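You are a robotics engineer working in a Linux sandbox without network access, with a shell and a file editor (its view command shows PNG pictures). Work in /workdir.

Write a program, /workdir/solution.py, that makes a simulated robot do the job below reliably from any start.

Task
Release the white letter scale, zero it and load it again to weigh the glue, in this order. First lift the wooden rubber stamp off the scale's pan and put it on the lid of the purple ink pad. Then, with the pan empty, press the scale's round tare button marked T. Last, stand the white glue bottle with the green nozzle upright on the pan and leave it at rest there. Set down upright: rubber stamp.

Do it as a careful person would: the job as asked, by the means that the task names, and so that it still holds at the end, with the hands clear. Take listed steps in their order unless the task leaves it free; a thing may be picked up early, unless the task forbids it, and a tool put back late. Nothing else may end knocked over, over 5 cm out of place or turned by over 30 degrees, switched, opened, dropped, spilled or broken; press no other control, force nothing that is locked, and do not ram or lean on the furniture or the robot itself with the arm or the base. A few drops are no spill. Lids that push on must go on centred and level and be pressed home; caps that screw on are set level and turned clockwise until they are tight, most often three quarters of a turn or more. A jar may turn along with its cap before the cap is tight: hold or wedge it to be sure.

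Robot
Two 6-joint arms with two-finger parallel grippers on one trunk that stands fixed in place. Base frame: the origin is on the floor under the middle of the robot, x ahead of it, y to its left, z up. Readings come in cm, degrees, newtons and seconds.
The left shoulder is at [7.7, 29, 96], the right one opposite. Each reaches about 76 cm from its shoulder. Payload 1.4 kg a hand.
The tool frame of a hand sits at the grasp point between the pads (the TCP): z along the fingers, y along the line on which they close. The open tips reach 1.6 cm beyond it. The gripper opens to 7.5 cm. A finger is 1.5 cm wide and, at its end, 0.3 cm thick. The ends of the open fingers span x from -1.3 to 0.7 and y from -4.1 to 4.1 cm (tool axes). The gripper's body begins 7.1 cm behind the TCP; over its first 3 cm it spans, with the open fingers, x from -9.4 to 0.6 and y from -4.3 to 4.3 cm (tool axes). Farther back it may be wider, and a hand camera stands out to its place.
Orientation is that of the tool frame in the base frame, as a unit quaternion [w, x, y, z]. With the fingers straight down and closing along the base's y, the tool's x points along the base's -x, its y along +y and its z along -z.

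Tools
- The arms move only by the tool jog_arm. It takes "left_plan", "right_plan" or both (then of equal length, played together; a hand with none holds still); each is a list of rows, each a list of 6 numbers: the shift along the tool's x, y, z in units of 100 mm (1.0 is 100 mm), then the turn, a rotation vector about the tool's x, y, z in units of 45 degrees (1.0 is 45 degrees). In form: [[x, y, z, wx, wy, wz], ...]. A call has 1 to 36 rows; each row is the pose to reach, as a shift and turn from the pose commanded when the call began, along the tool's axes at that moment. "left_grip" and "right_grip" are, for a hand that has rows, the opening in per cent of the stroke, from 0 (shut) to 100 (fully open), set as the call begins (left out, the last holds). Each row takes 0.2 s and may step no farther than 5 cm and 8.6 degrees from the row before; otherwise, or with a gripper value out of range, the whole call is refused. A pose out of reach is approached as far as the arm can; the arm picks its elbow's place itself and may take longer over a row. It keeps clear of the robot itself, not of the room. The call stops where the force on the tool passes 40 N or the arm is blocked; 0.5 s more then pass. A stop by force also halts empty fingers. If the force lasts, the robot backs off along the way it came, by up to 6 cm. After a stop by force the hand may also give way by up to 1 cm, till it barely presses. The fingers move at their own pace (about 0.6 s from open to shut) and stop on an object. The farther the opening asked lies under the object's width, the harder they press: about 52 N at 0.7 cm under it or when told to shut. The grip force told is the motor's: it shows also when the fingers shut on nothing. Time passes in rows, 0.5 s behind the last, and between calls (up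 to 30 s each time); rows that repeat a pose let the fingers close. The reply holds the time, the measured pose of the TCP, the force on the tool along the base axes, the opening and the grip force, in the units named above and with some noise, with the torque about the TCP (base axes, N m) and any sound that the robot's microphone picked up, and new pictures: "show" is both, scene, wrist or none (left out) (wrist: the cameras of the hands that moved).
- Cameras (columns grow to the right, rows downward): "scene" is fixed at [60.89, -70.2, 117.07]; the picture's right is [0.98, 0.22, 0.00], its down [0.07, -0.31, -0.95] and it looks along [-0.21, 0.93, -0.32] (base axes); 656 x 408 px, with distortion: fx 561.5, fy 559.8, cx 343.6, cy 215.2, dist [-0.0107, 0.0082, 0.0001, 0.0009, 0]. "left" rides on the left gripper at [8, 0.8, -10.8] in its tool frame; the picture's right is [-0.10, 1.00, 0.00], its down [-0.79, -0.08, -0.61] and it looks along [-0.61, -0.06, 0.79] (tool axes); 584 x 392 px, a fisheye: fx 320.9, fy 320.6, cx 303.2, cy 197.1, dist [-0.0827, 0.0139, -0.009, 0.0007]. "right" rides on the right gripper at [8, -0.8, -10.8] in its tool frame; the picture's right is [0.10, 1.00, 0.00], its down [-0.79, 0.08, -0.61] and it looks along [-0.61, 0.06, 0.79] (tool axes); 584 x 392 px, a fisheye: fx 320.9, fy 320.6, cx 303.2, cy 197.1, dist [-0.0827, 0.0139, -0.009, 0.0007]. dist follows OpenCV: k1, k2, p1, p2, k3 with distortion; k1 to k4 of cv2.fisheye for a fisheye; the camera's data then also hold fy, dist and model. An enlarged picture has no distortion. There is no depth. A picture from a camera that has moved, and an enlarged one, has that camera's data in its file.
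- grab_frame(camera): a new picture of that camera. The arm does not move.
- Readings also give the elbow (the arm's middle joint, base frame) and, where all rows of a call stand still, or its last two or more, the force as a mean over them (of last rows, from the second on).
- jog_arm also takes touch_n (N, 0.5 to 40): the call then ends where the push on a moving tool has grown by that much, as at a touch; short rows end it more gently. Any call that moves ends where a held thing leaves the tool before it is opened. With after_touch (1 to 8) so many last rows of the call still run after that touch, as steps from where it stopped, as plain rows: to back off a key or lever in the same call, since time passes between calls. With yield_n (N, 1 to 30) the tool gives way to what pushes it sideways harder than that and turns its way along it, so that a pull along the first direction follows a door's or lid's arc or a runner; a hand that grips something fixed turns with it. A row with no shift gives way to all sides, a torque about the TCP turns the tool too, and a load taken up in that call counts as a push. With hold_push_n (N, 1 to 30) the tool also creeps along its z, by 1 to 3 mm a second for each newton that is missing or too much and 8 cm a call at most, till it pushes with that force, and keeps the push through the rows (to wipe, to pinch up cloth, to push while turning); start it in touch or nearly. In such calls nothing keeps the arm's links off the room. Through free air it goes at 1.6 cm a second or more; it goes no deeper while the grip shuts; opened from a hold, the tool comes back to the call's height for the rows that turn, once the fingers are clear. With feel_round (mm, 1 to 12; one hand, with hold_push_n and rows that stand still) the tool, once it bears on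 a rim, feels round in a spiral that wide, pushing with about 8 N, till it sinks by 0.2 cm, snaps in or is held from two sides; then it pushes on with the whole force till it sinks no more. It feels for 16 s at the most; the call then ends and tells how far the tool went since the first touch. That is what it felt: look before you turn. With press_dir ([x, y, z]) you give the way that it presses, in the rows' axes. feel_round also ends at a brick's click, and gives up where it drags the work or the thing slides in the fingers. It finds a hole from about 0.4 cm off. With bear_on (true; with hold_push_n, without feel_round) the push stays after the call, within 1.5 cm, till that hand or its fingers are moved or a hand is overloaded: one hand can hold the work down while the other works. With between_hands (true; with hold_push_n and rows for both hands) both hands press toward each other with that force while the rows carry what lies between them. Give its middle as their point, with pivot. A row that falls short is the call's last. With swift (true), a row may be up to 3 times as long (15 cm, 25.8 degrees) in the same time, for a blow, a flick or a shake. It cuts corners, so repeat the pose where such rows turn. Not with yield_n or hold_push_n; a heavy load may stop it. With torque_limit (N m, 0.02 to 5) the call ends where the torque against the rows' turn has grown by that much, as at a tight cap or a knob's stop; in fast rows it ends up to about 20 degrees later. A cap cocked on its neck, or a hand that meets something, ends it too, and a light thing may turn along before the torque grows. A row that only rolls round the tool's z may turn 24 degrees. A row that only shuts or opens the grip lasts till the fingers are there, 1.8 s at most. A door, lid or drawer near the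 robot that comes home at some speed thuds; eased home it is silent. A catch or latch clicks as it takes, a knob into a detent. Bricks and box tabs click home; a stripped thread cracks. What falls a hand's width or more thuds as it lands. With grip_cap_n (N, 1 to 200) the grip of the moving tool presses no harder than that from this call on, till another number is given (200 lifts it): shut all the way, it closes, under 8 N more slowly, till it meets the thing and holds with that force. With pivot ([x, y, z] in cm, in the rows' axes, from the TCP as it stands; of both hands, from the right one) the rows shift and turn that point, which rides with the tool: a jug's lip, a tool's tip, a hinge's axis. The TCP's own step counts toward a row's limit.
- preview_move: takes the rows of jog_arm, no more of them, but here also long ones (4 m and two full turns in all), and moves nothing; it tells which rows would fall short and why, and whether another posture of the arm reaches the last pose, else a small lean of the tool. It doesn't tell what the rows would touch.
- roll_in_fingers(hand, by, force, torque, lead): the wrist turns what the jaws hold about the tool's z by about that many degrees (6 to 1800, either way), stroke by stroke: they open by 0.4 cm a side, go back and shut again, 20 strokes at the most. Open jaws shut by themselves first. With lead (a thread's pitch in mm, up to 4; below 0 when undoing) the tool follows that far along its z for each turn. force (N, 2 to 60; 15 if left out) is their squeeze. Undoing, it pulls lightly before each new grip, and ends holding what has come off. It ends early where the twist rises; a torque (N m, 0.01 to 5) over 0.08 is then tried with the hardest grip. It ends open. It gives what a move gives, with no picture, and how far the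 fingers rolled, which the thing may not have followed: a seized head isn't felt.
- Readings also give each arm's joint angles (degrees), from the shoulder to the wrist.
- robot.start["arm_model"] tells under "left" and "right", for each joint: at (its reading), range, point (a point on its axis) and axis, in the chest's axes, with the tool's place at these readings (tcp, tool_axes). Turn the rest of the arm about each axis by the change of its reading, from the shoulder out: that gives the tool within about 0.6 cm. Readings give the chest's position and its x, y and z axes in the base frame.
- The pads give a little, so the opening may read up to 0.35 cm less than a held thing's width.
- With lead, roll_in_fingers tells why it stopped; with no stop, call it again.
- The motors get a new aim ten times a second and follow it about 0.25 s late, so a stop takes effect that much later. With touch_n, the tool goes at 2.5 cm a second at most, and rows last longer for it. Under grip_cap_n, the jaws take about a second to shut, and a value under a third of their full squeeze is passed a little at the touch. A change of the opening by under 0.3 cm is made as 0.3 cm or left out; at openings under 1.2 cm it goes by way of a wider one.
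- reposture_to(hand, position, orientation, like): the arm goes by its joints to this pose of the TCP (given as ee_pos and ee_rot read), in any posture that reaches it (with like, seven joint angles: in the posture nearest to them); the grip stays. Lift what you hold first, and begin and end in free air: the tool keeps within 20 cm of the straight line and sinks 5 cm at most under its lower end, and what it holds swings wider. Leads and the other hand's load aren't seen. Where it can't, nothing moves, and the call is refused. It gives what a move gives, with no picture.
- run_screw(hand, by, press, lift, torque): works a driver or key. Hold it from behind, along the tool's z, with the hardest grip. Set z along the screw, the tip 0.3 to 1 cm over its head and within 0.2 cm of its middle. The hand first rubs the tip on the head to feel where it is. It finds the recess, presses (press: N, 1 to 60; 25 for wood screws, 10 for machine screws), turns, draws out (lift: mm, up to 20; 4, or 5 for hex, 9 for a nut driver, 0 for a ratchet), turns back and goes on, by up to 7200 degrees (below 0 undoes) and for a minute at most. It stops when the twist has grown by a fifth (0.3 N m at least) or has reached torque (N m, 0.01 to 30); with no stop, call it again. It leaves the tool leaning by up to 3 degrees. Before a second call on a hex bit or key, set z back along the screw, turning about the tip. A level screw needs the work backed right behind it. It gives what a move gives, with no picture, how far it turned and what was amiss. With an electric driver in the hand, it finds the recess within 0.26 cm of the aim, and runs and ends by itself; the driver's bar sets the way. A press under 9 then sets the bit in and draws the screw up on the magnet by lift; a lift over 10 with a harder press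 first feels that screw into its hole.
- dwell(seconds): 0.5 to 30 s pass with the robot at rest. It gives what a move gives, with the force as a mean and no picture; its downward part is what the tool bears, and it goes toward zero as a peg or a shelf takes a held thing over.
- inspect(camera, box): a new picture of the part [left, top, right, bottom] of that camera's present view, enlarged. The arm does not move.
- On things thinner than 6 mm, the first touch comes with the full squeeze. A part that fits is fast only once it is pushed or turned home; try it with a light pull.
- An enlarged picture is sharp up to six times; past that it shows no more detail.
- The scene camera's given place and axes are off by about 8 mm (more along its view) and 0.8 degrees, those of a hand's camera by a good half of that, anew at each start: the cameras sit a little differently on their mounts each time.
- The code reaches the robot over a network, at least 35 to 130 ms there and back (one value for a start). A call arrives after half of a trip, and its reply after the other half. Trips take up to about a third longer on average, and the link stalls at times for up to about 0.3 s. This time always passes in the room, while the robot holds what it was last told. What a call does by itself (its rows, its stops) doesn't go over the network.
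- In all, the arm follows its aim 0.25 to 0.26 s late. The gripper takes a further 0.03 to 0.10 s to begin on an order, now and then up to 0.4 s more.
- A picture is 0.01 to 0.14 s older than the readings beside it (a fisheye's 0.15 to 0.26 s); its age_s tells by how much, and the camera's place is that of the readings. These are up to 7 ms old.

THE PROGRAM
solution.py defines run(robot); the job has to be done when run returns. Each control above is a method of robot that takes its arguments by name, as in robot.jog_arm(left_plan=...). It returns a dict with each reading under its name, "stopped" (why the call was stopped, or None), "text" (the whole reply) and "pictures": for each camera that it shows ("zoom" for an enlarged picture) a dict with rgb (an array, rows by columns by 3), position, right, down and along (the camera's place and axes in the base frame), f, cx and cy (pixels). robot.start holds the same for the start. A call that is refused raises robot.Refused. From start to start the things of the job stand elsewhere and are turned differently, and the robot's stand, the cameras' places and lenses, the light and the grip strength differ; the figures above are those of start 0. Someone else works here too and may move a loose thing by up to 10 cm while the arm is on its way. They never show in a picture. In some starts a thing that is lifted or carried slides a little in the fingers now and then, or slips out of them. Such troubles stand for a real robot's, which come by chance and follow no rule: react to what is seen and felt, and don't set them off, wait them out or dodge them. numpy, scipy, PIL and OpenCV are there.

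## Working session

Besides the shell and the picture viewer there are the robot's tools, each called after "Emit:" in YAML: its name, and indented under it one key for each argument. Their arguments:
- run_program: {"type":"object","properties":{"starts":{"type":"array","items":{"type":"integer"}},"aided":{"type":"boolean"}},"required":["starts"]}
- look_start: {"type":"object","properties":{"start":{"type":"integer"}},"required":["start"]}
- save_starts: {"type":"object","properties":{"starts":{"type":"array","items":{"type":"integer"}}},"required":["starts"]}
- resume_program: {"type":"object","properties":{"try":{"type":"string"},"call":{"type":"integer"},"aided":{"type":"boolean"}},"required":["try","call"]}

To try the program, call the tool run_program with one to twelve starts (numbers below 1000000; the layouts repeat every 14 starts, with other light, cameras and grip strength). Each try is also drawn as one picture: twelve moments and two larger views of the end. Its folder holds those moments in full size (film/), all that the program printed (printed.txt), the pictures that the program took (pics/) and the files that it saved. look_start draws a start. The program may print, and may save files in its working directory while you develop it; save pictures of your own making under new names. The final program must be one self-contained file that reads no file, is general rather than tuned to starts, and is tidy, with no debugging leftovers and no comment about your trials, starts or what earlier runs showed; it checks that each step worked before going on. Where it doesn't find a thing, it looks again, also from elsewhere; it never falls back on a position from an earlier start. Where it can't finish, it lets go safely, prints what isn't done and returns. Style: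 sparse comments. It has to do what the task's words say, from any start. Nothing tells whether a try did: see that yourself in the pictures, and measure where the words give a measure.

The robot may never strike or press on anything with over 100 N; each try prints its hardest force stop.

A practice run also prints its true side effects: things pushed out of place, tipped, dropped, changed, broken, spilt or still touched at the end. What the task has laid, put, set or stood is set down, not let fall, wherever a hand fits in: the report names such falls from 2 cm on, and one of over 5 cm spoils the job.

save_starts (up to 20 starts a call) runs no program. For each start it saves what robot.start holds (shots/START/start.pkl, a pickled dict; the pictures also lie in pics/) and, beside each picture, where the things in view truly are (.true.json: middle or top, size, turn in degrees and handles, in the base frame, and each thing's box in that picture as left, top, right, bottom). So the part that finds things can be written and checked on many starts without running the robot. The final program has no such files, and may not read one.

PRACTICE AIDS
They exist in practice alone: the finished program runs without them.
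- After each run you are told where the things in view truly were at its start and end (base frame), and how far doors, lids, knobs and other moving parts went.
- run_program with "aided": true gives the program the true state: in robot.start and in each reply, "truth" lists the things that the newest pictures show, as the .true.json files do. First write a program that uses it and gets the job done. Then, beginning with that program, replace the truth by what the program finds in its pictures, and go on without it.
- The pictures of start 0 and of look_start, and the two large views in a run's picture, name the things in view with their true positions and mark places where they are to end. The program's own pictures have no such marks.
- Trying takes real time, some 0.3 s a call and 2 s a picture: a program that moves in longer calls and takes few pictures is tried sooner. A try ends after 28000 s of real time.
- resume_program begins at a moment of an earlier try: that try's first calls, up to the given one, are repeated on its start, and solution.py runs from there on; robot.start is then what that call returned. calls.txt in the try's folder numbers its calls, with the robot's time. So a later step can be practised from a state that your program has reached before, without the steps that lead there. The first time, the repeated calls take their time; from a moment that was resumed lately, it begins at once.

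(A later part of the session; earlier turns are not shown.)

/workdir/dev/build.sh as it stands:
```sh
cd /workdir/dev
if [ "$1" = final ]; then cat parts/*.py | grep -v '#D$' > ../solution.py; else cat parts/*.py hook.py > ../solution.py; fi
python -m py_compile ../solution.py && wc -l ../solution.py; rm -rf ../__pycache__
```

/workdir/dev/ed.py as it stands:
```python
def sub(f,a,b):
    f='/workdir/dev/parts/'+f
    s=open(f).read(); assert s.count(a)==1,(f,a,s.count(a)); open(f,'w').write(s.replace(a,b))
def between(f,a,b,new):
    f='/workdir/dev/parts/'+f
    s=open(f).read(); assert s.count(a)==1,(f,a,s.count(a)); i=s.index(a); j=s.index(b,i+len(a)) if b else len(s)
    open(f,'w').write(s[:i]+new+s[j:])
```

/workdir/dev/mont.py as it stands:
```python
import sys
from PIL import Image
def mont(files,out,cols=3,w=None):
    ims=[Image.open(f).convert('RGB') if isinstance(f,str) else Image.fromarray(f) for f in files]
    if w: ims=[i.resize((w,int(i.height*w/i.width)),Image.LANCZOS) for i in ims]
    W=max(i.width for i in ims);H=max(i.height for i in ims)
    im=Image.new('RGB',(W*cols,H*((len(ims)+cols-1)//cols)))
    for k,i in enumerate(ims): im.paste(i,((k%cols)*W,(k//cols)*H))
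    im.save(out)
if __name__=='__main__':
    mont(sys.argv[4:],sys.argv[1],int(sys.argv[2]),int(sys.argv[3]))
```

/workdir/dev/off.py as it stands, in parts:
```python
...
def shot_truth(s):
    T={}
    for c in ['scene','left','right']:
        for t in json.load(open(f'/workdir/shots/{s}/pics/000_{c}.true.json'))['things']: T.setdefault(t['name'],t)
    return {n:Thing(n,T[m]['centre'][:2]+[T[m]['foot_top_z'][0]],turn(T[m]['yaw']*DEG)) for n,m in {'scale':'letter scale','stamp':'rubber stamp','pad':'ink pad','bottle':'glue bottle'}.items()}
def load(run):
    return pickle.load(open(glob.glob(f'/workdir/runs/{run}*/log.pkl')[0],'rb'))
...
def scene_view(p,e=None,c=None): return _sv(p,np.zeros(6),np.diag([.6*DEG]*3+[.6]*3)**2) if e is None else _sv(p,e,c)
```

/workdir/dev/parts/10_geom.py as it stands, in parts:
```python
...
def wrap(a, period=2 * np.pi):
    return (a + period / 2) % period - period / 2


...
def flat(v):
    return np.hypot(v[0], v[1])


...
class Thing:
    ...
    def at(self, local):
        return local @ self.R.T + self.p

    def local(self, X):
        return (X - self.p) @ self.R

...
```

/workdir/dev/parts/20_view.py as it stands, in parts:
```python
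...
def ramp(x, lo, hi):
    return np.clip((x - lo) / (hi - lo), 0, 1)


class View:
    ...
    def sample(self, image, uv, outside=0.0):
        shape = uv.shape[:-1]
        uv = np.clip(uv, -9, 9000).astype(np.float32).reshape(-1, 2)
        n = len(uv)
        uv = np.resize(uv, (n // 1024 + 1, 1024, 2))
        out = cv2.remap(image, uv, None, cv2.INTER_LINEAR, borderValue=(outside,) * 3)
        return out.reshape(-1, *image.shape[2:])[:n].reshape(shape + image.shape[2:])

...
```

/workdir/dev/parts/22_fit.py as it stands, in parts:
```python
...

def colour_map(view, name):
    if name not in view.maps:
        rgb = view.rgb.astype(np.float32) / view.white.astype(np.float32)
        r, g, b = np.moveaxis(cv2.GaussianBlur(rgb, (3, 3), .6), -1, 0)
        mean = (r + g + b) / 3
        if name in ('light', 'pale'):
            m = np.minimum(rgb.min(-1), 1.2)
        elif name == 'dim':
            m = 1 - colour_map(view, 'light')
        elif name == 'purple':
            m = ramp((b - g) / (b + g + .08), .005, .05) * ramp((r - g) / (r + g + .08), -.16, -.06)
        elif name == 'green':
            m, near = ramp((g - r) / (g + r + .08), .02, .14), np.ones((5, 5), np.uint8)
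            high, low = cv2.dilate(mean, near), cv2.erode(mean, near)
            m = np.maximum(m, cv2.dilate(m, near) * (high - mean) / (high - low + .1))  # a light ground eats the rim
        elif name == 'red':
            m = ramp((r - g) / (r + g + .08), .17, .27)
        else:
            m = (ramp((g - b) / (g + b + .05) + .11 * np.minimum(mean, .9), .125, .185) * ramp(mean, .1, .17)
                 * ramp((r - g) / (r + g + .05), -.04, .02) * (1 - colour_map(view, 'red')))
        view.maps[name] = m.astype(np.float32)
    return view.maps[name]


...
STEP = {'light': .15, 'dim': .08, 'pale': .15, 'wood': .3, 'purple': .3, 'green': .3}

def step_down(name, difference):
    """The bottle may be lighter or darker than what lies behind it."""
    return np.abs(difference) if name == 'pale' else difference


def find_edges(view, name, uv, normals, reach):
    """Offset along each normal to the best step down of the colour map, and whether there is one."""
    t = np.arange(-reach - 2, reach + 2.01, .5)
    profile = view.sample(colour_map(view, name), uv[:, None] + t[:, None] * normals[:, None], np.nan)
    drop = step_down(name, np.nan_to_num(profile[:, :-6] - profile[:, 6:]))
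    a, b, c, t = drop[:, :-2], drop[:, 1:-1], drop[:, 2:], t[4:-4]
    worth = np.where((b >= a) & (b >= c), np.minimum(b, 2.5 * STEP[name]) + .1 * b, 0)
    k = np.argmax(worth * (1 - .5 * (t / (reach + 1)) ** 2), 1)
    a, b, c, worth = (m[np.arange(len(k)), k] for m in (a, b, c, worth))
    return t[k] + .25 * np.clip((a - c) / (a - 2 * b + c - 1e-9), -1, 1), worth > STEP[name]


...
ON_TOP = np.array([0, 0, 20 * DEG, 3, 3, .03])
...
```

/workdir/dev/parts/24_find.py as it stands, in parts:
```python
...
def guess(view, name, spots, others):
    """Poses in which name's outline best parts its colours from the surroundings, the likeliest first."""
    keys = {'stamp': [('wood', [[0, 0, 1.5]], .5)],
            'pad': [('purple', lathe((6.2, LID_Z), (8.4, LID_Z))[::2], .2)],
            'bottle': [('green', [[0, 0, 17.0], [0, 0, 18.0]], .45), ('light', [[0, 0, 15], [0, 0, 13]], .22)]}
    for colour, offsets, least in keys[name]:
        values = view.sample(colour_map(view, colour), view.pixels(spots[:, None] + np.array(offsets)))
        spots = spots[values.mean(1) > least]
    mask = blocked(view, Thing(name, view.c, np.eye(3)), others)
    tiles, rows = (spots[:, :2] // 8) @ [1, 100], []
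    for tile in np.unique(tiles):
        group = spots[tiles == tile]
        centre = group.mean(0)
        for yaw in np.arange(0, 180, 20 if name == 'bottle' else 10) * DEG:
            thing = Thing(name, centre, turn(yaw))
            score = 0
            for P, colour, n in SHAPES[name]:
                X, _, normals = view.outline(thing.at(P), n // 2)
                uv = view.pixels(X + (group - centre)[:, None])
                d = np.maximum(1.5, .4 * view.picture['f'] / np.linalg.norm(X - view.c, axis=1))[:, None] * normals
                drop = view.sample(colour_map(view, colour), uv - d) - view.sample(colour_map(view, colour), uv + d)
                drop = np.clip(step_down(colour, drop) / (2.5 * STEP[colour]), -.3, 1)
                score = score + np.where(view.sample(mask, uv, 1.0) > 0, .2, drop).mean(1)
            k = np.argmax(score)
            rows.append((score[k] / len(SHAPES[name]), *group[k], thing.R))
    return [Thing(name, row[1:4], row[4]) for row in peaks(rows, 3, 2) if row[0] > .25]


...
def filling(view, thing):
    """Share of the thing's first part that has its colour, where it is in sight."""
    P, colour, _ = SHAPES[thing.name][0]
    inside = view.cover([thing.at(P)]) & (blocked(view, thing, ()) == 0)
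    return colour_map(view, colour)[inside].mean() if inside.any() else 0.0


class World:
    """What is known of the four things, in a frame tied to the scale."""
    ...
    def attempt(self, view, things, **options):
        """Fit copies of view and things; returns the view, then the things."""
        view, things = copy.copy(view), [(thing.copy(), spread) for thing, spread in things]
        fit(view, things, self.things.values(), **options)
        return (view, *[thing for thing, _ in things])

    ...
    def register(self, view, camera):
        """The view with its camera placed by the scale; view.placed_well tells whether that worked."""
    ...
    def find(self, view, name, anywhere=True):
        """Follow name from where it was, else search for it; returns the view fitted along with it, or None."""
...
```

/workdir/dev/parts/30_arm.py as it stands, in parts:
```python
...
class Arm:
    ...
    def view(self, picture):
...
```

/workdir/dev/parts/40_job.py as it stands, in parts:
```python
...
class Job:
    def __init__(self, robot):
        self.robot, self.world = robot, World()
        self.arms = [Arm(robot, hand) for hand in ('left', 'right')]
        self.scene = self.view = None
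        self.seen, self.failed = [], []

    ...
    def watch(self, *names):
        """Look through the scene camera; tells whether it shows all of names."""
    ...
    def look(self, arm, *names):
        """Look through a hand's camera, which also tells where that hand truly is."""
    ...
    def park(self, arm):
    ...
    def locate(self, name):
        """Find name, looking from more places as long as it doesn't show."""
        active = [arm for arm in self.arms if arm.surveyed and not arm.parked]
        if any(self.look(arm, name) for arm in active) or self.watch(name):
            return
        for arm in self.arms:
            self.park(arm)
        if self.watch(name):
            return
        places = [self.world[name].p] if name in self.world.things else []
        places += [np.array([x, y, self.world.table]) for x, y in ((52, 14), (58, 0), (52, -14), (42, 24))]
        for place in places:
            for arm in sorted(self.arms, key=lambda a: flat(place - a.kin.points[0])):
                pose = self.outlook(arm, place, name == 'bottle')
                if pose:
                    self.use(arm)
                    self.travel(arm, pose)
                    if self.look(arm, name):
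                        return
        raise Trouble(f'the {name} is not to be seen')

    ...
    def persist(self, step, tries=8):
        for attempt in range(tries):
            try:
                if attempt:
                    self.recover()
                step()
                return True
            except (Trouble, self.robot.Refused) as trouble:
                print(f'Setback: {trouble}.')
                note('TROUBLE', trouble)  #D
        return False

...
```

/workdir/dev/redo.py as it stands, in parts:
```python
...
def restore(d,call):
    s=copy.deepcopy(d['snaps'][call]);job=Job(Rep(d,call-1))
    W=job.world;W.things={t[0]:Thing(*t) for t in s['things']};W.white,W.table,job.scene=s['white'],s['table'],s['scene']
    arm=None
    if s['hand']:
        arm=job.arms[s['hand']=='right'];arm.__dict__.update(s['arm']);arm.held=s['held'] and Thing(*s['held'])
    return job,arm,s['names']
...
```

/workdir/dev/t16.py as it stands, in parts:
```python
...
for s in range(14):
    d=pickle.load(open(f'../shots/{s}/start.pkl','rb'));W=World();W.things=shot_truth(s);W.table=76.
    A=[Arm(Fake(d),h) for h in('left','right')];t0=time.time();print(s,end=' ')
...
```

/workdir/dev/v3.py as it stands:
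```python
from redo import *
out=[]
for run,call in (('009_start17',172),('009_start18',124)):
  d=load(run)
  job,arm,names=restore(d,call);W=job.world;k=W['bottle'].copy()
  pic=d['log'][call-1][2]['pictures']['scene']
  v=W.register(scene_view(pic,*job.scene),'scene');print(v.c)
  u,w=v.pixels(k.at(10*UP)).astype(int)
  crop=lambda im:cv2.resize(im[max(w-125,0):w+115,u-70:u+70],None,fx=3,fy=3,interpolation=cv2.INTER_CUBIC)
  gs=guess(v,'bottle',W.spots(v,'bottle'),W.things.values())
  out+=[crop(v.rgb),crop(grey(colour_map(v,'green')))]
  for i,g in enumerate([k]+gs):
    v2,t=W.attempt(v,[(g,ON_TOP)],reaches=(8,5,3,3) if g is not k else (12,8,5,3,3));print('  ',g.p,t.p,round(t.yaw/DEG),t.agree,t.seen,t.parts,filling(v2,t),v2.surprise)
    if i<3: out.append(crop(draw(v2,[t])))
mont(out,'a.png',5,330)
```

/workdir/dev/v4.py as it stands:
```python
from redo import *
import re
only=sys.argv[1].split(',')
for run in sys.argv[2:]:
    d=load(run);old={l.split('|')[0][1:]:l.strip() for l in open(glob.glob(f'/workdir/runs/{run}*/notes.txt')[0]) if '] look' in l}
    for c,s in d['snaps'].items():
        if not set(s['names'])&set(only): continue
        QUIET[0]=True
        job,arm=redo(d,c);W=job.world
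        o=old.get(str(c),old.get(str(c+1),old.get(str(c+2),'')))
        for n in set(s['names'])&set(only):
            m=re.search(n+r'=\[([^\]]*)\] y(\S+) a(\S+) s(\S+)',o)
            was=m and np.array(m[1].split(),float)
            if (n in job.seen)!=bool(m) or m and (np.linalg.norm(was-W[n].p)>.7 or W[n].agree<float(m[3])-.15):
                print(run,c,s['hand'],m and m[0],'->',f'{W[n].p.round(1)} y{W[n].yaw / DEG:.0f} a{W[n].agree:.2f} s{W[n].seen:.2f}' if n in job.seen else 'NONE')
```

```bash
cd /workdir/dev; python - <<'E'
from ed import *
between('22_fit.py',"def step_down(","def find_edges(",'''def step_down(name, inside, outside):
    """The sign of the step across an outline: the bottle may be lighter or darker than what is behind it."""
    return np.where(outside > np.median(inside, axis=-1, keepdims=True), -1, 1) if name == 'pale' else 1


''')
sub('22_fit.py',"    drop = step_down(name, np.nan_to_num(profile[:, :-6] - profile[:, 6:]))\n",
"""    sign = step_down(name, *np.nan_to_num(profile[:, [0, -1]].T, nan=.5))
    drop = np.nan_to_num((profile[:, :-6] - profile[:, 6:]).T * sign).T
""")
between('24_find.py',"                drop = view.sample(colour_map","                score = score +","""                inside, outside = (view.sample(colour_map(view, colour), uv + s * d) for s in (-1, 1))
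                drop = np.clip((inside - outside) * step_down(colour, inside, outside) / (2.5 * STEP[colour]), -.3, 1)
""")
E
cat > t8b.py <<'E'
from off import *
import os
out=[]
for s in range(20):
    d=pickle.load(open(f'../shots/{s}/start.pkl','rb'));T=shot_truth(s);W=World()
    v=W.register(scene_view(d['pictures']['scene']),'scene');S=W['scale']
    tb=Thing('bottle',S.at(T['scale'].local(T['bottle'].p)),S.R@T['scale'].R.T@T['bottle'].R)
    v2,t=W.attempt(v,[(tb,ON_TOP)],reaches=(8,5,3,3))
    line=f'{s} true: {flat(t.p-tb.p):.1f} {np.degrees(wrap(t.yaw-tb.yaw,np.pi)):.0f} a{t.agree:.2f} s{t.seen:.2f} {t.parts} f{filling(v2,t):.2f}'
    if W.find(v,'bottle'): t=W['bottle'];line+=f' | found {flat(t.p-tb.p):.1f} {np.degrees(wrap(t.yaw-tb.yaw,np.pi)):.0f} a{t.agree:.2f}'
    else: line+=' MISSING'
    print(line)
E
export OMP_NUM_THREADS=1; python v3.py & python t8b.py > /tmp/b.txt; wait; cat /tmp/b.txt
```

```text
[ 37.18  82.07 106.64]
   [50.34 -1.5  77.76] [48.91 -0.75 77.76] 150 0.8681318681318682 0.8272727272727273 [1.   0.56] 0.79486555 0.057515656928745454
   [48.8   0.6  77.76] [48.82 -0.08 77.76] 147 0.9222222222222223 0.8181818181818182 [0.97 0.63] 0.7981733 0.21266606267164384
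   [ 50.6  -13.2   75.96] [ 50.54 -12.4   75.96] 7 0.8928571428571429 0.7636363636363637 [0.93 0.54] 0.86852473 0.17997347408042869
   [49.4  -4.2  77.76] [49.23 -3.26 77.76] 38 0.7710843373493976 0.7545454545454545 [0.75 0.49] 0.78005785 0.24985140254119387
[ 73.17  61.64 122.16]
   [58.45 -7.79 78.54] [56.89 -7.1  78.54] 128 0.7901234567901234 0.7363636363636363 [0.97 0.36] 0.7764252 0.1628732323756572
   [57.2  -6.6  78.54] [56.94 -6.79 78.54] 122 0.7195121951219512 0.7454545454545455 [0.93 0.31] 0.7696457 0.14600332768728502
   [60.8  10.2  78.34] [61.05 10.35 78.34] 100 0.28169014084507044 0.6454545454545455 [0.03 0.27] 0.41867137 0.01477416356570312
   [60.2   6.6  76.74] [59.88  5.71 76.74] 43 0.3333333333333333 0.6545454545454545 [0.17 0.24] 0.4592443 0.019572367697880125
0 true: 0.6 7 a0.74 s0.90 [0.7  0.64] f0.88 | found 0.6 7 a0.75
1 true: 0.2 -3 a0.78 s0.87 [0.93 0.54] f0.87 | found 0.2 -4 a0.77
2 true: 0.0 -5 a0.84 s0.81 [0.95 0.53] f0.88 | found 0.0 -6 a0.84
3 true: 0.2 -2 a0.89 s0.87 [1.   0.64] f0.89 | found 0.1 -4 a0.93
4 true: 0.2 9 a0.81 s0.88 [1.   0.56] f0.84 | found 0.5 31 a0.75
5 true: 0.3 1 a0.85 s0.92 [1.   0.66] f0.89 | found 0.3 4 a0.88
6 true: 0.2 -3 a0.90 s0.90 [0.95 0.73] f0.79 | found 0.2 -2 a0.89
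7 true: 0.5 -5 a0.66 s0.89 [0.68 0.54] f0.91 | found 0.7 -10 a0.65
8 true: 0.5 -11 a0.82 s0.93 [0.8  0.74] f0.91 | found 0.7 -15 a0.77
9 true: 0.4 -3 a0.50 s0.95 [0.25 0.6 ] f0.95 MISSING
10 true: 0.4 -8 a0.82 s0.80 [0.88 0.53] f0.85 | found 0.5 -9 a0.80
11 true: 1.0 -3 a0.72 s0.92 [0.8  0.59] f0.90 | found 1.4 2 a0.79
12 true: 0.5 -6 a0.59 s0.87 [0.42 0.57] f0.97 MISSING
13 true: 0.6 -7 a0.83 s0.89 [0.75 0.73] f0.83 | found 0.6 -8 a0.84
14 true: 0.9 7 a0.79 s0.88 [0.75 0.67] f0.85 | found 0.9 8 a0.78
15 true: 1.2 -3 a0.81 s0.94 [0.82 0.71] f0.84 | found 1.2 -3 a0.81
16 true: 0.9 2 a0.72 s0.78 [0.65 0.51] f0.95 | found 0.9 -0 a0.69
17 true: 0.4 -6 a0.96 s0.62 [1.   0.36] f0.85 | found 0.6 -33 a0.81
18 true: 0.4 -5 a0.71 s0.86 [0.75 0.53] f0.89 | found 0.4 -6 a0.69
19 true: 0.4 4 a0.61 s0.91 [0.4  0.64] f0.92 MISSING
```

```bash
cd /workdir/dev; export OMP_NUM_THREADS=1; cp parts/22_fit.py /tmp/22.py
cat > t8c.py <<'E'
from off import *
import os
cases=[]
for s in range(20):
    d=pickle.load(open(f'../shots/{s}/start.pkl','rb'));T=shot_truth(s);W=World()
    v=W.register(scene_view(d['pictures']['scene']),'scene');S=W['scale']
    tb=Thing('bottle',S.at(T['scale'].local(T['bottle'].p)),S.R@T['scale'].R.T@T['bottle'].R)
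    cases.append((v,W,tb))
import redo as rd
for run,call in (('009_start17',172),('009_start18',124),('009_start21',116),('009_start23',121),('009_start16',117)):
  d=rd.load(run);job,arm,names=rd.restore(d,call);W=World();W.things={n:Thing(n,t.p,t.R) for n,t in job.world.things.items()};W.table=job.world.table
  v=W.register(scene_view(d['log'][call-1][2]['pictures']['scene'],*job.scene),'scene');cases.append((v,W,W.attempt(v,[(W['bottle'],ON_TOP)])[1]))
def maps(v):
    rgb=v.rgb.astype(np.float32)/v.white.astype(np.float32)
    r,g,b=np.moveaxis(cv2.GaussianBlur(rgb,(3,3),.6),-1,0);mean=(r+g+b)/3
    m=ramp((g-r)/(g+r+.08),.02,.14);near=np.ones((5,5),np.uint8)
    high,low=cv2.dilate(mean,near),cv2.erode(mean,near)
    yield 'old',m
    yield 'lum',np.maximum(m,cv2.dilate(m,near)*(high-mean)/(high-low+.01)*ramp(high-low,.2,.35))
    n3=np.ones((3,3),np.uint8)
    yield 'lum3',np.maximum(m,cv2.dilate(m,n3)*(high-mean)/(high-low+.01)*ramp(high-low,.15,.3))
    e=g-r;n7=np.ones((7,7),np.uint8);hi,lo=cv2.dilate(e,n7),cv2.erode(e,n7)
    yield 'lin',np.maximum(cv2.erode(m,n3),cv2.dilate(m,near)*(e-lo)/(hi-lo+.005))
res={}
for v,W,tb in cases:
    for k,m in maps(v):
        v.maps['green']=m.astype(np.float32)
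        v2,t=W.attempt(v,[(tb,ON_TOP)],reaches=(8,5,3,3));res.setdefault(k,[]).append((t.parts[0],t.agree,flat(t.p-tb.p)))
for k,r in res.items(): r=np.array(r);print(k,r.mean(0),'\n',r[:,0],'\n',r[:,1])
E
python t8c.py
```

```text
old [0.85 0.79 0.4 ] 
 [0.75 0.93 1.   1.   1.   1.   0.95 0.97 1.   0.95 0.93 0.55 0.68 0.75 0.78 0.8  0.93 0.97 0.88 0.78 0.42 0.53 0.78 1.   0.85] 
 [0.7  0.8  0.86 0.86 0.85 0.84 0.9  0.75 0.87 0.75 0.85 0.65 0.71 0.83 0.78 0.79 0.84 0.94 0.73 0.74 0.67 0.59 0.78 0.9  0.77]
lum [0.82 0.78 0.43] 
 [0.68 0.95 0.97 0.97 1.   1.   0.88 0.75 0.78 0.68 0.78 0.75 0.55 0.72 0.72 0.8  0.6  1.   0.72 0.7  1.   1.   1.   0.75 0.7 ] 
 [0.67 0.79 0.85 0.88 0.84 0.87 0.87 0.7  0.74 0.65 0.78 0.69 0.62 0.82 0.76 0.79 0.68 0.94 0.68 0.74 0.92 0.81 0.84 0.82 0.74]
lum3 [0.84 0.78 0.41] 
 [0.75 0.95 1.   1.   1.   1.   0.97 0.82 0.95 0.68 0.82 0.65 0.45 0.72 0.75 0.8  0.62 1.   0.82 0.65 0.97 1.   1.   0.78 0.75] 
 [0.69 0.8  0.85 0.88 0.8  0.86 0.91 0.7  0.85 0.65 0.83 0.62 0.59 0.82 0.77 0.8  0.7  0.96 0.72 0.68 0.89 0.81 0.81 0.82 0.76]
lin [0.93 0.84 0.44] 
 [0.88 0.97 0.93 0.97 0.88 0.97 1.   0.85 0.97 1.   1.   0.53 1.   0.93 0.93 0.95 1.   0.93 0.9  0.93 0.93 0.9  0.95 0.93 1.  ] 
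 [0.73 0.83 0.87 0.89 0.79 0.83 0.95 0.72 0.85 0.79 0.9  0.62 0.91 0.89 0.87 0.87 0.91 0.93 0.78 0.81 0.89 0.76 0.8  0.88 0.84]
```

```bash
cd /workdir/dev; export OMP_NUM_THREADS=1; python - <<'E'
from ed import *
between('22_fit.py',"            m, near = ramp((g - r)","        elif name == 'red'","""            m = sharpened(ramp((g - r) / (g + r + .08), .02, .14), g - r)
""")
sub('22_fit.py',"def colour_map(",'''def sharpened(mask, tint):
    """mask with its rim redrawn from tint, which blurs evenly on any ground."""
    small, medium, large = (np.ones((k, k), np.uint8) for k in (3, 5, 7))
    high, low = cv2.dilate(tint, large), cv2.erode(tint, large)
    return np.maximum(cv2.erode(mask, small), cv2.dilate(mask, medium) * (tint - low) / (high - low + .005))


def colour_map(''')
sub('40_job.py',"""        if any(self.look(arm, name) for arm in active) or self.watch(name):
            return
        for arm in self.arms:
            self.park(arm)
        if self.watch(name):
            return
""","""        if any(self.look(arm, name) for arm in active):
            return
        if self.setbacks not in (3, 5):  # the scene camera may be what misleads
            if self.watch(name):
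                return
            for arm in self.arms:
                self.park(arm)
            if self.watch(name):
                return
""")
sub('40_job.py',"""        for attempt in range(tries):
            try:
                if attempt:
""","""        for self.setbacks in range(tries):
            try:
                if self.setbacks:
""")
sub('40_job.py',"self.seen, self.failed = [], []","self.seen, self.failed, self.setbacks = [], [], 0")
E
(python v4.py bottle 009_start17 009_start16 009_start18 008_start6 009_start19 009_start21 009_start23 008_start9 > /tmp/a.txt &  python t8b.py > /tmp/b.txt; wait); cat /tmp/a.txt; cut -d'|' -f2 /tmp/b.txt | tr '\n' ';'; sh build.sh
```

```text
009_start17 172 None bottle=[ 50.7 -13.5  76. ] y118 a0.91 s0.42 -> [50.3 -1.5 77.8] y158 a0.87 s0.82
009_start17 199 left bottle=[52.9 -0.9 77.8] y5 a0.97 s0.26 -> NONE
009_start17 200 left bottle=[52.8 -0.9 77.8] y5 a0.97 s0.26 -> [54.9 -1.1 77.8] y143 a0.84 s0.39
009_start18 124 None bottle=[56.9 -7.4 78.5] y138 a0.58 s0.48 -> [58.4 -7.8 78.5] y139 a0.74 s0.75
009_start19 78 right bottle=[62.5 14.9 75.2] y37 a0.77 s0.86 -> [63.2 15.5 75.2] y40 a0.84 s0.84
009_start21 73 left bottle=[71.  10.9 76.3] y162 a0.98 s0.43 -> [70.1 11.2 76.3] y159 a0.91 s0.41
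009_start21 116 None bottle=[56.  -0.3 78.1] y170 a0.87 s0.42 -> [56.9  0.5 78.1] y162 a0.84 s0.77
009_start23 85 right bottle=[66.   5.4 77. ] y32 a0.88 s0.29 -> [66.7  5.9 77. ] y34 a0.89 s0.43
 found 0.2 9 a0.76; found 0.3 -3 a0.83; found 0.3 -6 a0.88; found 0.3 -3 a0.90; found 0.4 -8 a0.75; found 0.3 3 a0.85; found 0.4 -4 a0.95; found 0.4 -5 a0.74; found 0.5 -15 a0.88; found 0.2 -3 a0.75; found 0.5 -9 a0.91; found 1.7 2 a0.81; found 0.7 -6 a0.91; found 0.6 -8 a0.91; found 0.9 8 a0.84; found 1.2 -3 a0.85; found 1.1 -2 a0.78; found 0.4 -7 a0.90; found 0.4 -6 a0.76; found 0.2 6 a0.81;1427 ../solution.py
```

Emit:
run_program:
  starts: [22,24,25,26,27,28]

```text
start 22: the program ran to its end; ended at 174 s after 154 calls; force stops 0; side effects: none; picture: runs/010_start22/film.png
truly, at the start (base frame, cm): rubber stamp middle [46.9, 7.5, 79.2], turned -151.0 degrees; ink pad middle [56.8, 18.7, 76.6], turned 158.0 degrees; letter scale tare button middle [45.9, -11.4, 77.9], slid to -0.0 (shut 0.0, open 0.2); glue bottle middle [66.6, 11.2, 84.2], turned -21.0 degrees; letter scale pan top [49.4, -0.1, 77.8], turned -45.0 degrees; letter scale middle [48.1, -1.4, 76.9], turned -45.0 degrees; left table drawer middle [25.9, 28.8, 66.4], slid to 0.0 (shut 0.0, open 31.0); ink pad lid middle [56.8, 18.5, 77.4], turned to -0.0 degrees (shut 0.0, open 125.0); glue nozzle middle [66.6, 11.2, 93.5], turned to 0.0 degrees (shut 0.0, open 180.0); long thin paper wedge middle [58.5, 33.0, 76.0], its own corners [[53.8, 31.5, 76.0], [54.4, 30.3, 76.0], [63.1, 35.0, 76.0], [62.7, 35.2, 76.0]], 100% lying open; long wide paper wedge middle [58.9, 34.4, 76.0], its own corners [[53.6, 33.5, 76.1], [53.7, 31.6, 76.0], [64.2, 36.2, 76.1], [53.6, 33.5, 76.1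]], 100% lying open; letter middle [32.5, 53.8, 76.0], its own corners [[21.7, 49.1, 76.0], [29.8, 42.3, 76.0], [43.3, 58.4, 76.0], [35.2, 65.2, 76.0]], 100% lying open; paper strip middle [58.0, 39.1, 76.0], its own corners [[55.4, 38.8, 76.0], [60.2, 37.9, 76.0], [60.6, 39.5, 76.0], [55.7, 40.1, 76.0]], 100% lying open; paper strip middle [59.9, 36.5, 76.0], its own corners [[57.8, 34.5, 76.0], [57.8, 34.5, 76.0], [61.5, 38.1, 76.0], [59.9, 37.4, 76.0]], 100% lying open
truly, at the end (base frame, cm): rubber stamp middle [57.2, 18.5, 78.9], turned -162.0 degrees; ink pad middle [56.8, 18.7, 76.6], turned 158.0 degrees; letter scale tare button middle [45.9, -11.4, 77.9], slid to -0.0 (shut 0.0, open 0.2); glue bottle middle [50.3, 0.8, 86.0], turned -26.0 degrees; letter scale pan top [49.4, -0.1, 77.8], turned -45.0 degrees; letter middle [32.5, 53.8, 76.0], its own corners [[21.7, 49.1, 76.0], [29.8, 42.3, 76.0], [43.3, 58.4, 76.0], [35.2, 65.2, 76.0]], 100% lying open; left table drawer middle [25.9, 28.8, 66.4], slid to 0.0 (shut 0.0, open 31.0); glue nozzle middle [50.3, 0.8, 95.3], turned to 0.0 degrees (shut 0.0, open 180.0); long wide paper wedge middle [58.9, 34.4, 76.0], its own corners [[53.6, 33.5, 76.1], [53.7, 31.6, 76.0], [64.2, 36.2, 76.1], [53.6, 33.5, 76.1]], 100% lying open; long thin paper wedge middle [58.5, 33.0, 76.0], its own corners [[53.8, 31.5, 76.0], [54.4, 30.3, 76.0], [63.1, 35.0, 76.0], [62.7, 35.2, 76.0]], 100% lying open; ink pad lid middle [56.7, 18.5, 77.4], turned to -0.0 degrees (shut 0.0, open 125.0); chrysanthemum spray middle [52.3, 41.9, 78.2], turned -45.0 degrees; paper strip middle [58.0, 39.1, 76.0], its own corners [[55.4, 38.8, 76.0], [60.2, 37.9, 76.0], [60.6, 39.5, 76.0], [55.7, 40.1, 76.0]], 100% lying open; paper strip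 middle [59.9, 36.5, 76.0], its own corners [[57.8, 34.5, 76.0], [57.8, 34.5, 76.0], [61.5, 38.1, 76.0], [59.9, 37.4, 76.0]], 100% lying open; chrysanthemum spray middle [55.8, 41.3, 78.0], turned -45.0 degrees; short paper wedge middle [62.7, 39.4, 76.0], its own corners [[60.5, 39.1, 76.0], [60.4, 37.4, 76.1], [65.0, 40.6, 76.1], [60.5, 39.1, 76.0]], 100% lying open
truly, parts that move: letter scale tare button slides from 0 (shut) to 2 (open) mm: -0 at the start, -0 to 2 on the way, -0 at the end; left table drawer slides from 0 (shut) to 310 (open) mm: 0 at the start, 0 to 0 on the way, 0 at the end; ink pad lid turns from 0 (shut) to 125 (open) degrees: -0 at the start, -0 to -0 on the way, -0 at the end; glue nozzle turns from 0 (shut) to 180 (open) degrees: 0 at the start, 0 to 0 on the way, 0 at the end; right table drawer slides from 0 (shut) to 310 (open) mm: 0 at the start, 0 to 0 on the way, 0 at the end
Setback: the bottle has slipped.
Setback: the bottle is not where it was.
Done.

start 24: the program ran to its end; ended at 125 s after 124 calls; force stops 0; side effects: none; picture: runs/010_start24/film.png
truly, at the start (base frame, cm): rubber stamp middle [62.4, -3.0, 79.2], turned 34.0 degrees; ink pad middle [61.9, 21.8, 76.6], turned -48.0 degrees; letter scale tare button middle [53.0, -11.4, 77.9], slid to -0.0 (shut 0.0, open 0.2); glue bottle middle [69.8, 9.7, 84.2], turned -75.0 degrees; letter scale pan top [56.4, -0.1, 77.8], turned -45.0 degrees; left table drawer middle [33.0, 28.8, 66.4], slid to 0.0 (shut 0.0, open 31.0); letter scale middle [55.2, -1.4, 76.9], turned -45.0 degrees; ink pad lid middle [62.1, 21.9, 77.4], turned to -0.0 degrees (shut 0.0, open 125.0); glue nozzle middle [69.8, 9.7, 93.5], turned to 0.0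 degrees (shut 0.0, open 180.0); long thin paper wedge middle [65.6, 33.0, 76.0], its own corners [[60.8, 31.5, 76.0], [61.5, 30.3, 76.0], [70.2, 35.0, 76.0], [69.8, 35.2, 76.0]], 100% lying open; long wide paper wedge middle [66.0, 34.4, 76.0], its own corners [[60.7, 33.5, 76.1], [60.7, 31.6, 76.0], [71.3, 36.2, 76.1], [60.7, 33.5, 76.1]], 100% lying open; letter middle [39.6, 53.8, 76.0], its own corners [[28.8, 49.1, 76.0], [36.9, 42.3, 76.0], [50.3, 58.4, 76.0], [42.3, 65.2, 76.0]], 100% lying open; paper scrap middle [66.2, 36.9, 76.0], its own corners [[65.4, 36.7, 76.0], [65.5, 35.4, 76.0], [66.9, 37.7, 76.0], [66.9, 37.8, 76.0]], 100% lying open; paper strip middle [65.0, 39.1, 76.0], its own corners [[62.4, 38.8, 76.0], [67.2, 37.9, 76.0], [67.7, 39.5, 76.0], [62.8, 40.1, 76.0]], 100% lying open; paper strip middle [66.9, 36.5, 76.0], its own corners [[64.9, 34.5, 76.0], [64.9, 34.5, 76.0], [68.6, 38.1, 76.0], [66.9, 37.4, 76.0]], 100% lying open; paper scrap middle [67.8, 35.6, 76.0], its own corners [[67.1, 35.4, 76.0], [67.1, 35.4, 76.0], [68.3, 35.4, 76.0], [67.5, 36.2, 76.0]], 100% lying open
truly, at the end (base frame, cm): rubber stamp middle [62.5, 21.6, 78.9], turned 50.0 degrees; ink pad middle [61.9, 21.8, 76.6], turned -48.0 degrees; letter scale tare button middle [53.0, -11.4, 77.9], slid to -0.0 (shut 0.0, open 0.2); glue bottle middle [57.4, -0.9, 86.0], turned -72.0 degrees; letter scale pan top [56.4, -0.1, 77.8], turned -45.0 degrees; left table drawer middle [33.0, 28.8, 66.4], slid to 0.0 (shut 0.0, open 31.0); letter middle [39.6, 53.8, 76.0], its own corners [[28.8, 49.1, 76.0], [36.9, 42.3, 76.0], [50.3, 58.4, 76.0], [42.3, 65.2, 76.0]], 100% lying open; ink pad lid middle [62.0, 21.9, 77.4], turned to -0.0 degrees (shut 0.0, open 125.0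); glue nozzle middle [57.4, -0.9, 95.3], turned to 0.0 degrees (shut 0.0, open 180.0); long wide paper wedge middle [66.0, 34.4, 76.0], its own corners [[60.7, 33.5, 76.1], [60.7, 31.6, 76.0], [71.3, 36.2, 76.1], [60.7, 33.5, 76.1]], 100% lying open; long thin paper wedge middle [65.6, 33.0, 76.0], its own corners [[60.8, 31.5, 76.0], [61.5, 30.3, 76.0], [70.2, 35.0, 76.0], [69.8, 35.2, 76.0]], 100% lying open; chrysanthemum spray middle [59.4, 41.9, 78.2], turned -45.0 degrees; paper strip middle [65.0, 39.1, 76.0], its own corners [[62.4, 38.8, 76.0], [67.2, 37.9, 76.0], [67.7, 39.5, 76.0], [62.8, 40.1, 76.0]], 100% lying open; paper scrap middle [66.2, 36.9, 76.0], its own corners [[65.4, 36.7, 76.0], [65.5, 35.4, 76.0], [66.9, 37.7, 76.0], [66.9, 37.8, 76.0]], 100% lying open
truly, parts that move: letter scale tare button slides from 0 (shut) to 2 (open) mm: -0 at the start, -0 to 1.2 on the way, -0 at the end; left table drawer slides from 0 (shut) to 310 (open) mm: 0 at the start, 0 to 0 on the way, 0 at the end; ink pad lid turns from 0 (shut) to 125 (open) degrees: -0 at the start, -0 to -0 on the way, -0 at the end; glue nozzle turns from 0 (shut) to 180 (open) degrees: 0 at the start, 0 to 0 on the way, 0 at the end; right table drawer slides from 0 (shut) to 310 (open) mm: 0 at the start, 0 to 0 on the way, 0 at the end
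Done.

start 25: the program ran to its end; ended at 125 s after 121 calls; force stops 0; side effects: none; picture: runs/010_start25/film.png
truly, at the start (base frame, cm): rubber stamp middle [47.4, 5.5, 79.2], turned 126.0 degrees; ink pad middle [56.5, 21.0, 76.6], turned -42.0 degrees; letter scale tare button middle [45.9, -11.4, 77.9], slid to -0.0 (shut 0.0, open 0.2); glue bottle middle [63.6, 10.7, 84.2], turned 30.0 degrees; letter scale pan top [49.4, -0.1, 77.8], turned -45.0 degrees; letter scale middle [48.1, -1.4, 76.9], turned -45.0 degrees; glue nozzle middle [63.6, 10.7, 93.5], turned to 0.0 degrees (shut 0.0, open 180.0); left table drawer middle [25.9, 28.8, 66.4], slid to 0.0 (shut 0.0, open 31.0); ink pad lid middle [56.6, 21.1, 77.4], turned to -0.0 degrees (shut 0.0, open 125.0); long thin paper wedge middle [58.5, 33.0, 76.0], its own corners [[53.8, 31.5, 76.0], [54.4, 30.3, 76.0], [63.1, 35.0, 76.0], [62.7, 35.2, 76.0]], 100% lying open; long wide paper wedge middle [58.9, 34.4, 76.0], its own corners [[53.6, 33.5, 76.1], [53.7, 31.6, 76.0], [64.2, 36.2, 76.1], [53.6, 33.5, 76.1]], 100% lying open; letter middle [32.5, 53.8, 76.0], its own corners [[21.7, 49.1, 76.0], [29.8, 42.3, 76.0], [43.3, 58.4, 76.0], [35.2, 65.2, 76.0]], 100% lying open
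truly, at the end (base frame, cm): rubber stamp middle [57.0, 21.1, 78.9], turned 139.0 degrees; ink pad middle [56.5, 21.0, 76.6], turned -42.0 degrees; letter scale tare button middle [45.9, -11.4, 77.9], slid to -0.0 (shut 0.0, open 0.2); glue bottle middle [49.1, 2.9, 86.0], turned 29.0 degrees; letter scale pan top [49.4, -0.1, 77.8], turned -45.0 degrees; letter middle [32.5, 53.8, 76.0], its own corners [[21.7, 49.1, 76.0], [29.8, 42.3, 76.0], [43.3, 58.4, 76.0], [35.2, 65.2, 76.0]], 100% lying open; left table drawer middle [25.9, 28.8, 66.4], slid to 0.0 (shut 0.0, open 31.0); glue nozzle middle [49.1, 2.9, 95.3], turned to 0.0 degrees (shut 0.0, open 180.0); long wide paper wedge middle [58.9, 34.4, 76.0], its own corners [[53.6, 33.5, 76.1], [53.7, 31.6, 76.0], [64.2, 36.2, 76.1], [53.6, 33.5, 76.1]], 100% lying open; chrysanthemum spray middle [52.3, 41.9, 78.2], turned -45.0 degrees; long thin paper wedge middle [58.5, 33.0, 76.0], its own corners [[53.8, 31.5, 76.0], [54.4, 30.3, 76.0], [63.1, 35.0, 76.0], [62.7, 35.2, 76.0]], 100% lying open; ink pad lid middle [56.6, 21.1, 77.4], turned to -0.0 degrees (shut 0.0, open 125.0); paper strip middle [58.0, 39.1, 76.0], its own corners [[55.4, 38.8, 76.0], [60.2, 37.9, 76.0], [60.6, 39.5, 76.0], [55.7, 40.1, 76.0]], 100% lying open; paper scrap middle [59.1, 36.9, 76.0], its own corners [[58.4, 36.7, 76.0], [58.4, 35.4, 76.0], [59.9, 37.7, 76.0], [59.9, 37.8, 76.0]], 100% lying open; paper strip middle [59.9, 36.5, 76.0], its own corners [[57.8, 34.5, 76.0], [57.8, 34.5, 76.0], [61.5, 38.1, 76.0], [59.9, 37.4, 76.0]], 100% lying open; paper scrap middle [60.7, 35.6, 76.0], its own corners [[60.0, 35.4, 76.0], [60.0, 35.4, 76.0], [61.2, 35.4, 76.0], [60.4, 36.2, 76.0]], 100% lying open
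truly, parts that move: letter scale tare button slides from 0 (shut) to 2 (open) mm: -0 at the start, -0 to 2 on the way, -0 at the end; glue nozzle turns from 0 (shut) to 180 (open) degrees: 0 at the start, 0 to 0 on the way, 0 at the end; left table drawer slides from 0 (shut) to 310 (open) mm: 0 at the start, 0 to 0 on the way, 0 at the end; ink pad lid turns from 0 (shut) to 125 (open) degrees: -0 at the start, -0 to -0 on the way, -0 at the end; right table drawer slides from 0 (shut) to 310 (open) mm: 0 at the start, 0 to 0 on the way, 0 at the end
Done.

start 26: the program ran to its end; ended at 143 s after 138 calls; force stops 0; side effects: none; picture: runs/010_start26/film.png
truly, at the start (base frame, cm): rubber stamp middle [59.1, -4.1, 79.2], turned -132.0 degrees; ink pad middle [60.8, 15.9, 76.6], turned -46.0 degrees; letter scale tare button middle [49.4, -14.9, 77.9], slid to -0.0 (shut 0.0, open 0.2); glue bottle middle [67.9, 2.9, 84.2], turned 39.0 degrees; letter scale pan top [52.9, -3.7, 77.8], turned -45.0 degrees; letter scale middle [51.6, -4.9, 76.9], turned -45.0 degrees; left table drawer middle [29.5, 25.2, 66.4], slid to 0.0 (shut 0.0, open 31.0); ink pad lid middle [60.9, 16.0, 77.4], turned to -0.0 degrees (shut 0.0, open 125.0); glue nozzle middle [67.9, 2.9, 93.5], turned to 0.0 degrees (shut 0.0, open 180.0); long thin paper wedge middle [62.0, 29.5, 76.0], its own corners [[57.3, 28.0, 76.0], [57.9, 26.7, 76.0], [66.7, 31.5, 76.0], [66.3, 31.7, 76.0]], 100% lying open; long wide paper wedge middle [62.5, 30.9, 76.0], its own corners [[57.1, 30.0, 76.1], [57.2, 28.1, 76.0], [67.7, 32.6, 76.1], [57.1, 30.0, 76.1]], 100% lying open; letter middle [36.0, 50.2, 76.0], its own corners [[25.3, 45.5, 76.0], [33.3, 38.8,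 76.0], [46.8, 54.9, 76.0], [38.8, 61.6, 76.0]], 100% lying open; paper strip middle [63.4, 32.9, 76.0], its own corners [[61.4, 30.9, 76.0], [61.4, 30.9, 76.0], [65.1, 34.6, 76.0], [63.4, 33.9, 76.0]], 100% lying open; paper strip middle [61.5, 35.5, 76.0], its own corners [[58.9, 35.3, 76.0], [63.7, 34.3, 76.0], [64.1, 36.0, 76.0], [59.2, 36.5, 76.0]], 100% lying open
truly, at the end (base frame, cm): rubber stamp middle [61.1, 15.8, 78.9], turned -136.0 degrees; ink pad middle [60.8, 15.9, 76.6], turned -46.0 degrees; letter scale tare button middle [49.4, -14.9, 77.9], slid to -0.0 (shut 0.0, open 0.2); glue bottle middle [53.5, -4.1, 86.0], turned 41.0 degrees; letter scale pan top [52.9, -3.7, 77.8], turned -45.0 degrees; letter middle [36.0, 50.2, 76.0], its own corners [[25.3, 45.5, 76.0], [33.3, 38.8, 76.0], [46.8, 54.9, 76.0], [38.8, 61.6, 76.0]], 100% lying open; left table drawer middle [29.5, 25.2, 66.4], slid to 0.0 (shut 0.0, open 31.0); glue nozzle middle [53.5, -4.1, 95.3], turned to 0.0 degrees (shut 0.0, open 180.0); chrysanthemum spray middle [55.9, 38.3, 78.2], turned -45.0 degrees; long wide paper wedge middle [62.5, 30.9, 76.0], its own corners [[57.1, 30.0, 76.1], [57.2, 28.1, 76.0], [67.7, 32.6, 76.1], [57.1, 30.0, 76.1]], 100% lying open; long thin paper wedge middle [62.0, 29.5, 76.0], its own corners [[57.3, 28.0, 76.0], [57.9, 26.7, 76.0], [66.7, 31.5, 76.0], [66.3, 31.7, 76.0]], 100% lying open; paper strip middle [61.5, 35.5, 76.0], its own corners [[58.9, 35.3, 76.0], [63.7, 34.3, 76.0], [64.1, 36.0, 76.0], [59.2, 36.5, 76.0]], 100% lying open; letter scale middle [51.6, -4.9, 76.9], turned -45.0 degrees; paper strip middle [63.4, 32.9, 76.0], its own corners [[61.4, 30.9, 76.0], [61.4, 30.9, 76.0], [65.1, 34.6, 76.0], [63.4, 33.9, 76.0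]], 100% lying open; chrysanthemum spray middle [59.3, 37.8, 78.0], turned -45.0 degrees; ink pad lid middle [60.9, 16.0, 77.4], turned to -0.0 degrees (shut 0.0, open 125.0)
truly, parts that move: letter scale tare button slides from 0 (shut) to 2 (open) mm: -0 at the start, -0 to 2 on the way, -0 at the end; left table drawer slides from 0 (shut) to 310 (open) mm: 0 at the start, 0 to 0 on the way, 0 at the end; ink pad lid turns from 0 (shut) to 125 (open) degrees: -0 at the start, -0 to -0 on the way, -0 at the end; glue nozzle turns from 0 (shut) to 180 (open) degrees: 0 at the start, 0 to 0 on the way, 0 at the end; right table drawer slides from 0 (shut) to 310 (open) mm: 0 at the start, 0 to 0 on the way, 0 at the end
Setback: the bottle has moved.
Done.

start 27: the program ran to its end; ended at 131 s after 133 calls; force stops 0; side effects: none; picture: runs/010_start27/film.png
truly, at the start (base frame, cm): rubber stamp middle [60.0, 6.8, 79.2], turned -19.0 degrees; ink pad middle [62.9, 17.9, 76.6], turned -77.0 degrees; letter scale tare button middle [49.4, -7.8, 77.9], slid to -0.0 (shut 0.0, open 0.2); glue bottle middle [71.9, 5.2, 84.2], turned -55.0 degrees; letter scale pan top [52.9, 3.4, 77.8], turned -45.0 degrees; letter scale middle [51.6, 2.1, 76.9], turned -45.0 degrees; left table drawer middle [29.5, 32.3, 66.4], slid to 0.0 (shut 0.0, open 31.0); ink pad lid middle [63.0, 17.9, 77.4], turned to -0.0 degrees (shut 0.0, open 125.0); glue nozzle middle [71.9, 5.2, 93.5], turned to 0.0 degrees (shut 0.0, open 180.0)
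truly, at the end (base frame, cm): rubber stamp middle [63.4, 17.8, 78.9], turned -28.0 degrees; ink pad middle [62.9, 17.9, 76.6], turned -77.0 degrees; letter scale tare button middle [49.4, -7.8, 77.9], slid to -0.0 (shut 0.0, open 0.2); glue bottle middle [53.2, 3.0, 86.0], turned -47.0 degrees; letter scale pan top [52.9, 3.4, 77.8], turned -45.0 degrees; left table drawer middle [29.5, 32.3, 66.4], slid to 0.0 (shut 0.0, open 31.0); letter middle [36.1, 57.3, 76.0], its own corners [[25.3, 52.6, 76.0], [33.3, 45.9, 76.0], [46.8, 61.9, 76.0], [38.8, 68.7, 76.0]], 100% lying open; glue nozzle middle [53.2, 3.0, 95.3], turned to 0.0 degrees (shut 0.0, open 180.0); long wide paper wedge middle [62.5, 37.9, 76.0], its own corners [[57.1, 37.0, 76.1], [57.2, 35.1, 76.0], [67.8, 39.7, 76.1], [57.1, 37.0, 76.1]], 100% lying open; long thin paper wedge middle [62.1, 36.5, 76.0], its own corners [[57.3, 35.0, 76.0], [57.9, 33.8, 76.0], [66.7, 38.5, 76.0], [66.3, 38.7, 76.0]], 100% lying open; paper strip middle [61.5, 42.6, 76.0], its own corners [[58.9, 42.3, 76.0], [63.7, 41.4, 76.0], [64.1, 43.0, 76.0], [59.2, 43.6, 76.0]], 100% lying open; chrysanthemum spray middle [55.9, 45.4, 78.2], turned -45.0 degrees
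truly, parts that move: letter scale tare button slides from 0 (shut) to 2 (open) mm: -0 at the start, -0 to 2 on the way, -0 at the end; left table drawer slides from 0 (shut) to 310 (open) mm: 0 at the start, 0 to 0 on the way, 0 at the end; ink pad lid turns from 0 (shut) to 125 (open) degrees: -0 at the start, -0 to -0 on the way, -0 at the end; glue nozzle turns from 0 (shut) to 180 (open) degrees: 0 at the start, 0 to 0 on the way, 0 at the end; right table drawer slides from 0 (shut) to 310 (open) mm: 0 at the start, 0 to 0 on the way, 0 at the end
Done.

start 28: the program ran to its end; ended at 124 s after 125 calls; force stops 0; side effects: none; picture: runs/010_start28/film.png
truly, at the start (base frame, cm): rubber stamp middle [57.0, -1.3, 79.2], turned 25.0 degrees; ink pad middle [61.6, 14.1, 76.6], turned -47.0 degrees; letter scale tare button middle [45.9, -11.4, 77.9], slid to -0.0 (shut 0.0, open 0.2); glue bottle middle [68.1, -2.5, 84.2], turned 27.0 degrees; letter scale pan top [49.4, -0.1, 77.8], turned -45.0 degrees; letter scale middle [48.1, -1.4, 76.9], turned -45.0 degrees; left table drawer middle [25.9, 28.8, 66.4], slid to 0.0 (shut 0.0, open 31.0); glue nozzle middle [68.1, -2.5, 93.5], turned to 0.0 degrees (shut 0.0, open 180.0); ink pad lid middle [61.7, 14.2, 77.4], turned to -0.0 degrees (shut 0.0, open 125.0); long thin paper wedge middle [58.5, 33.0, 76.0], its own corners [[53.8, 31.5, 76.0], [54.4, 30.2, 76.0], [63.2, 35.0, 76.0], [62.7, 35.2, 76.0]], 100% lying open; long wide paper wedge middle [58.9, 34.4, 76.0], its own corners [[53.6, 33.5, 76.1], [53.7, 31.6, 76.0], [64.2, 36.2, 76.1], [53.6, 33.5, 76.1]], 100% lying open; paper strip middle [59.9, 36.5, 76.0], its own corners [[57.8, 34.4, 76.0], [57.8, 34.4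, 76.0], [61.5, 38.1, 76.0], [59.9, 37.4, 76.0]], 100% lying open; paper strip middle [58.0, 39.0, 76.0], its own corners [[55.4, 38.8, 76.0], [60.2, 37.8, 76.0], [60.6, 39.5, 76.0], [55.7, 40.1, 76.0]], 100% lying open; letter middle [32.5, 53.7, 76.0], its own corners [[21.8, 49.1, 76.0], [29.8, 42.3, 76.0], [43.3, 58.4, 76.0], [35.3, 65.2, 76.0]], 100% lying open
truly, at the end (base frame, cm): rubber stamp middle [62.0, 14.1, 78.9], turned 43.0 degrees; ink pad middle [61.6, 14.1, 76.6], turned -47.0 degrees; letter scale tare button middle [45.9, -11.4, 77.9], slid to -0.0 (shut 0.0, open 0.2); glue bottle middle [49.1, -0.4, 86.0], turned 23.0 degrees; letter scale pan top [49.4, -0.1, 77.8], turned -45.0 degrees; letter middle [32.5, 53.7, 76.0], its own corners [[21.8, 49.1, 76.0], [29.8, 42.3, 76.0], [43.3, 58.4, 76.0], [35.3, 65.2, 76.0]], 100% lying open; left table drawer middle [25.9, 28.8, 66.4], slid to 0.0 (shut 0.0, open 31.0); glue nozzle middle [49.1, -0.4, 95.3], turned to 0.0 degrees (shut 0.0, open 180.0); long wide paper wedge middle [58.9, 34.4, 76.0], its own corners [[53.6, 33.5, 76.1], [53.7, 31.6, 76.0], [64.2, 36.2, 76.1], [53.6, 33.5, 76.1]], 100% lying open; long thin paper wedge middle [58.5, 33.0, 76.0], its own corners [[53.8, 31.5, 76.0], [54.4, 30.2, 76.0], [63.2, 35.0, 76.0], [62.7, 35.2, 76.0]], 100% lying open; chrysanthemum spray middle [52.4, 41.8, 78.2], turned -45.0 degrees; paper strip middle [58.0, 39.0, 76.0], its own corners [[55.4, 38.8, 76.0], [60.2, 37.8, 76.0], [60.6, 39.5, 76.0], [55.7, 40.1, 76.0]], 100% lying open; paper strip middle [59.9, 36.5, 76.0], its own corners [[57.8, 34.4, 76.0], [57.8, 34.4, 76.0], [61.5, 38.1, 76.0], [59.9, 37.4, 76.0]], 100% lying open; paper scrap middle [60.7, 35.6, 76.0], its own corners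 [[60.0, 35.4, 76.0], [60.0, 35.4, 76.0], [61.2, 35.4, 76.0], [60.4, 36.2, 76.0]], 100% lying open; chrysanthemum spray middle [55.8, 41.3, 78.0], turned -45.0 degrees; letter scale middle [48.1, -1.4, 76.9], turned -45.0 degrees
truly, parts that move: letter scale tare button slides from 0 (shut) to 2 (open) mm: -0 at the start, -0 to 2 on the way, -0 at the end; left table drawer slides from 0 (shut) to 310 (open) mm: 0 at the start, 0 to 0 on the way, 0 at the end; glue nozzle turns from 0 (shut) to 180 (open) degrees: 0 at the start, 0 to 0 on the way, 0 at the end; ink pad lid turns from 0 (shut) to 125 (open) degrees: -0 at the start, -0 to -0 on the way, -0 at the end; right table drawer slides from 0 (shut) to 310 (open) mm: 0 at the start, 0 to 0 on the way, 0 at the end
Done.
```

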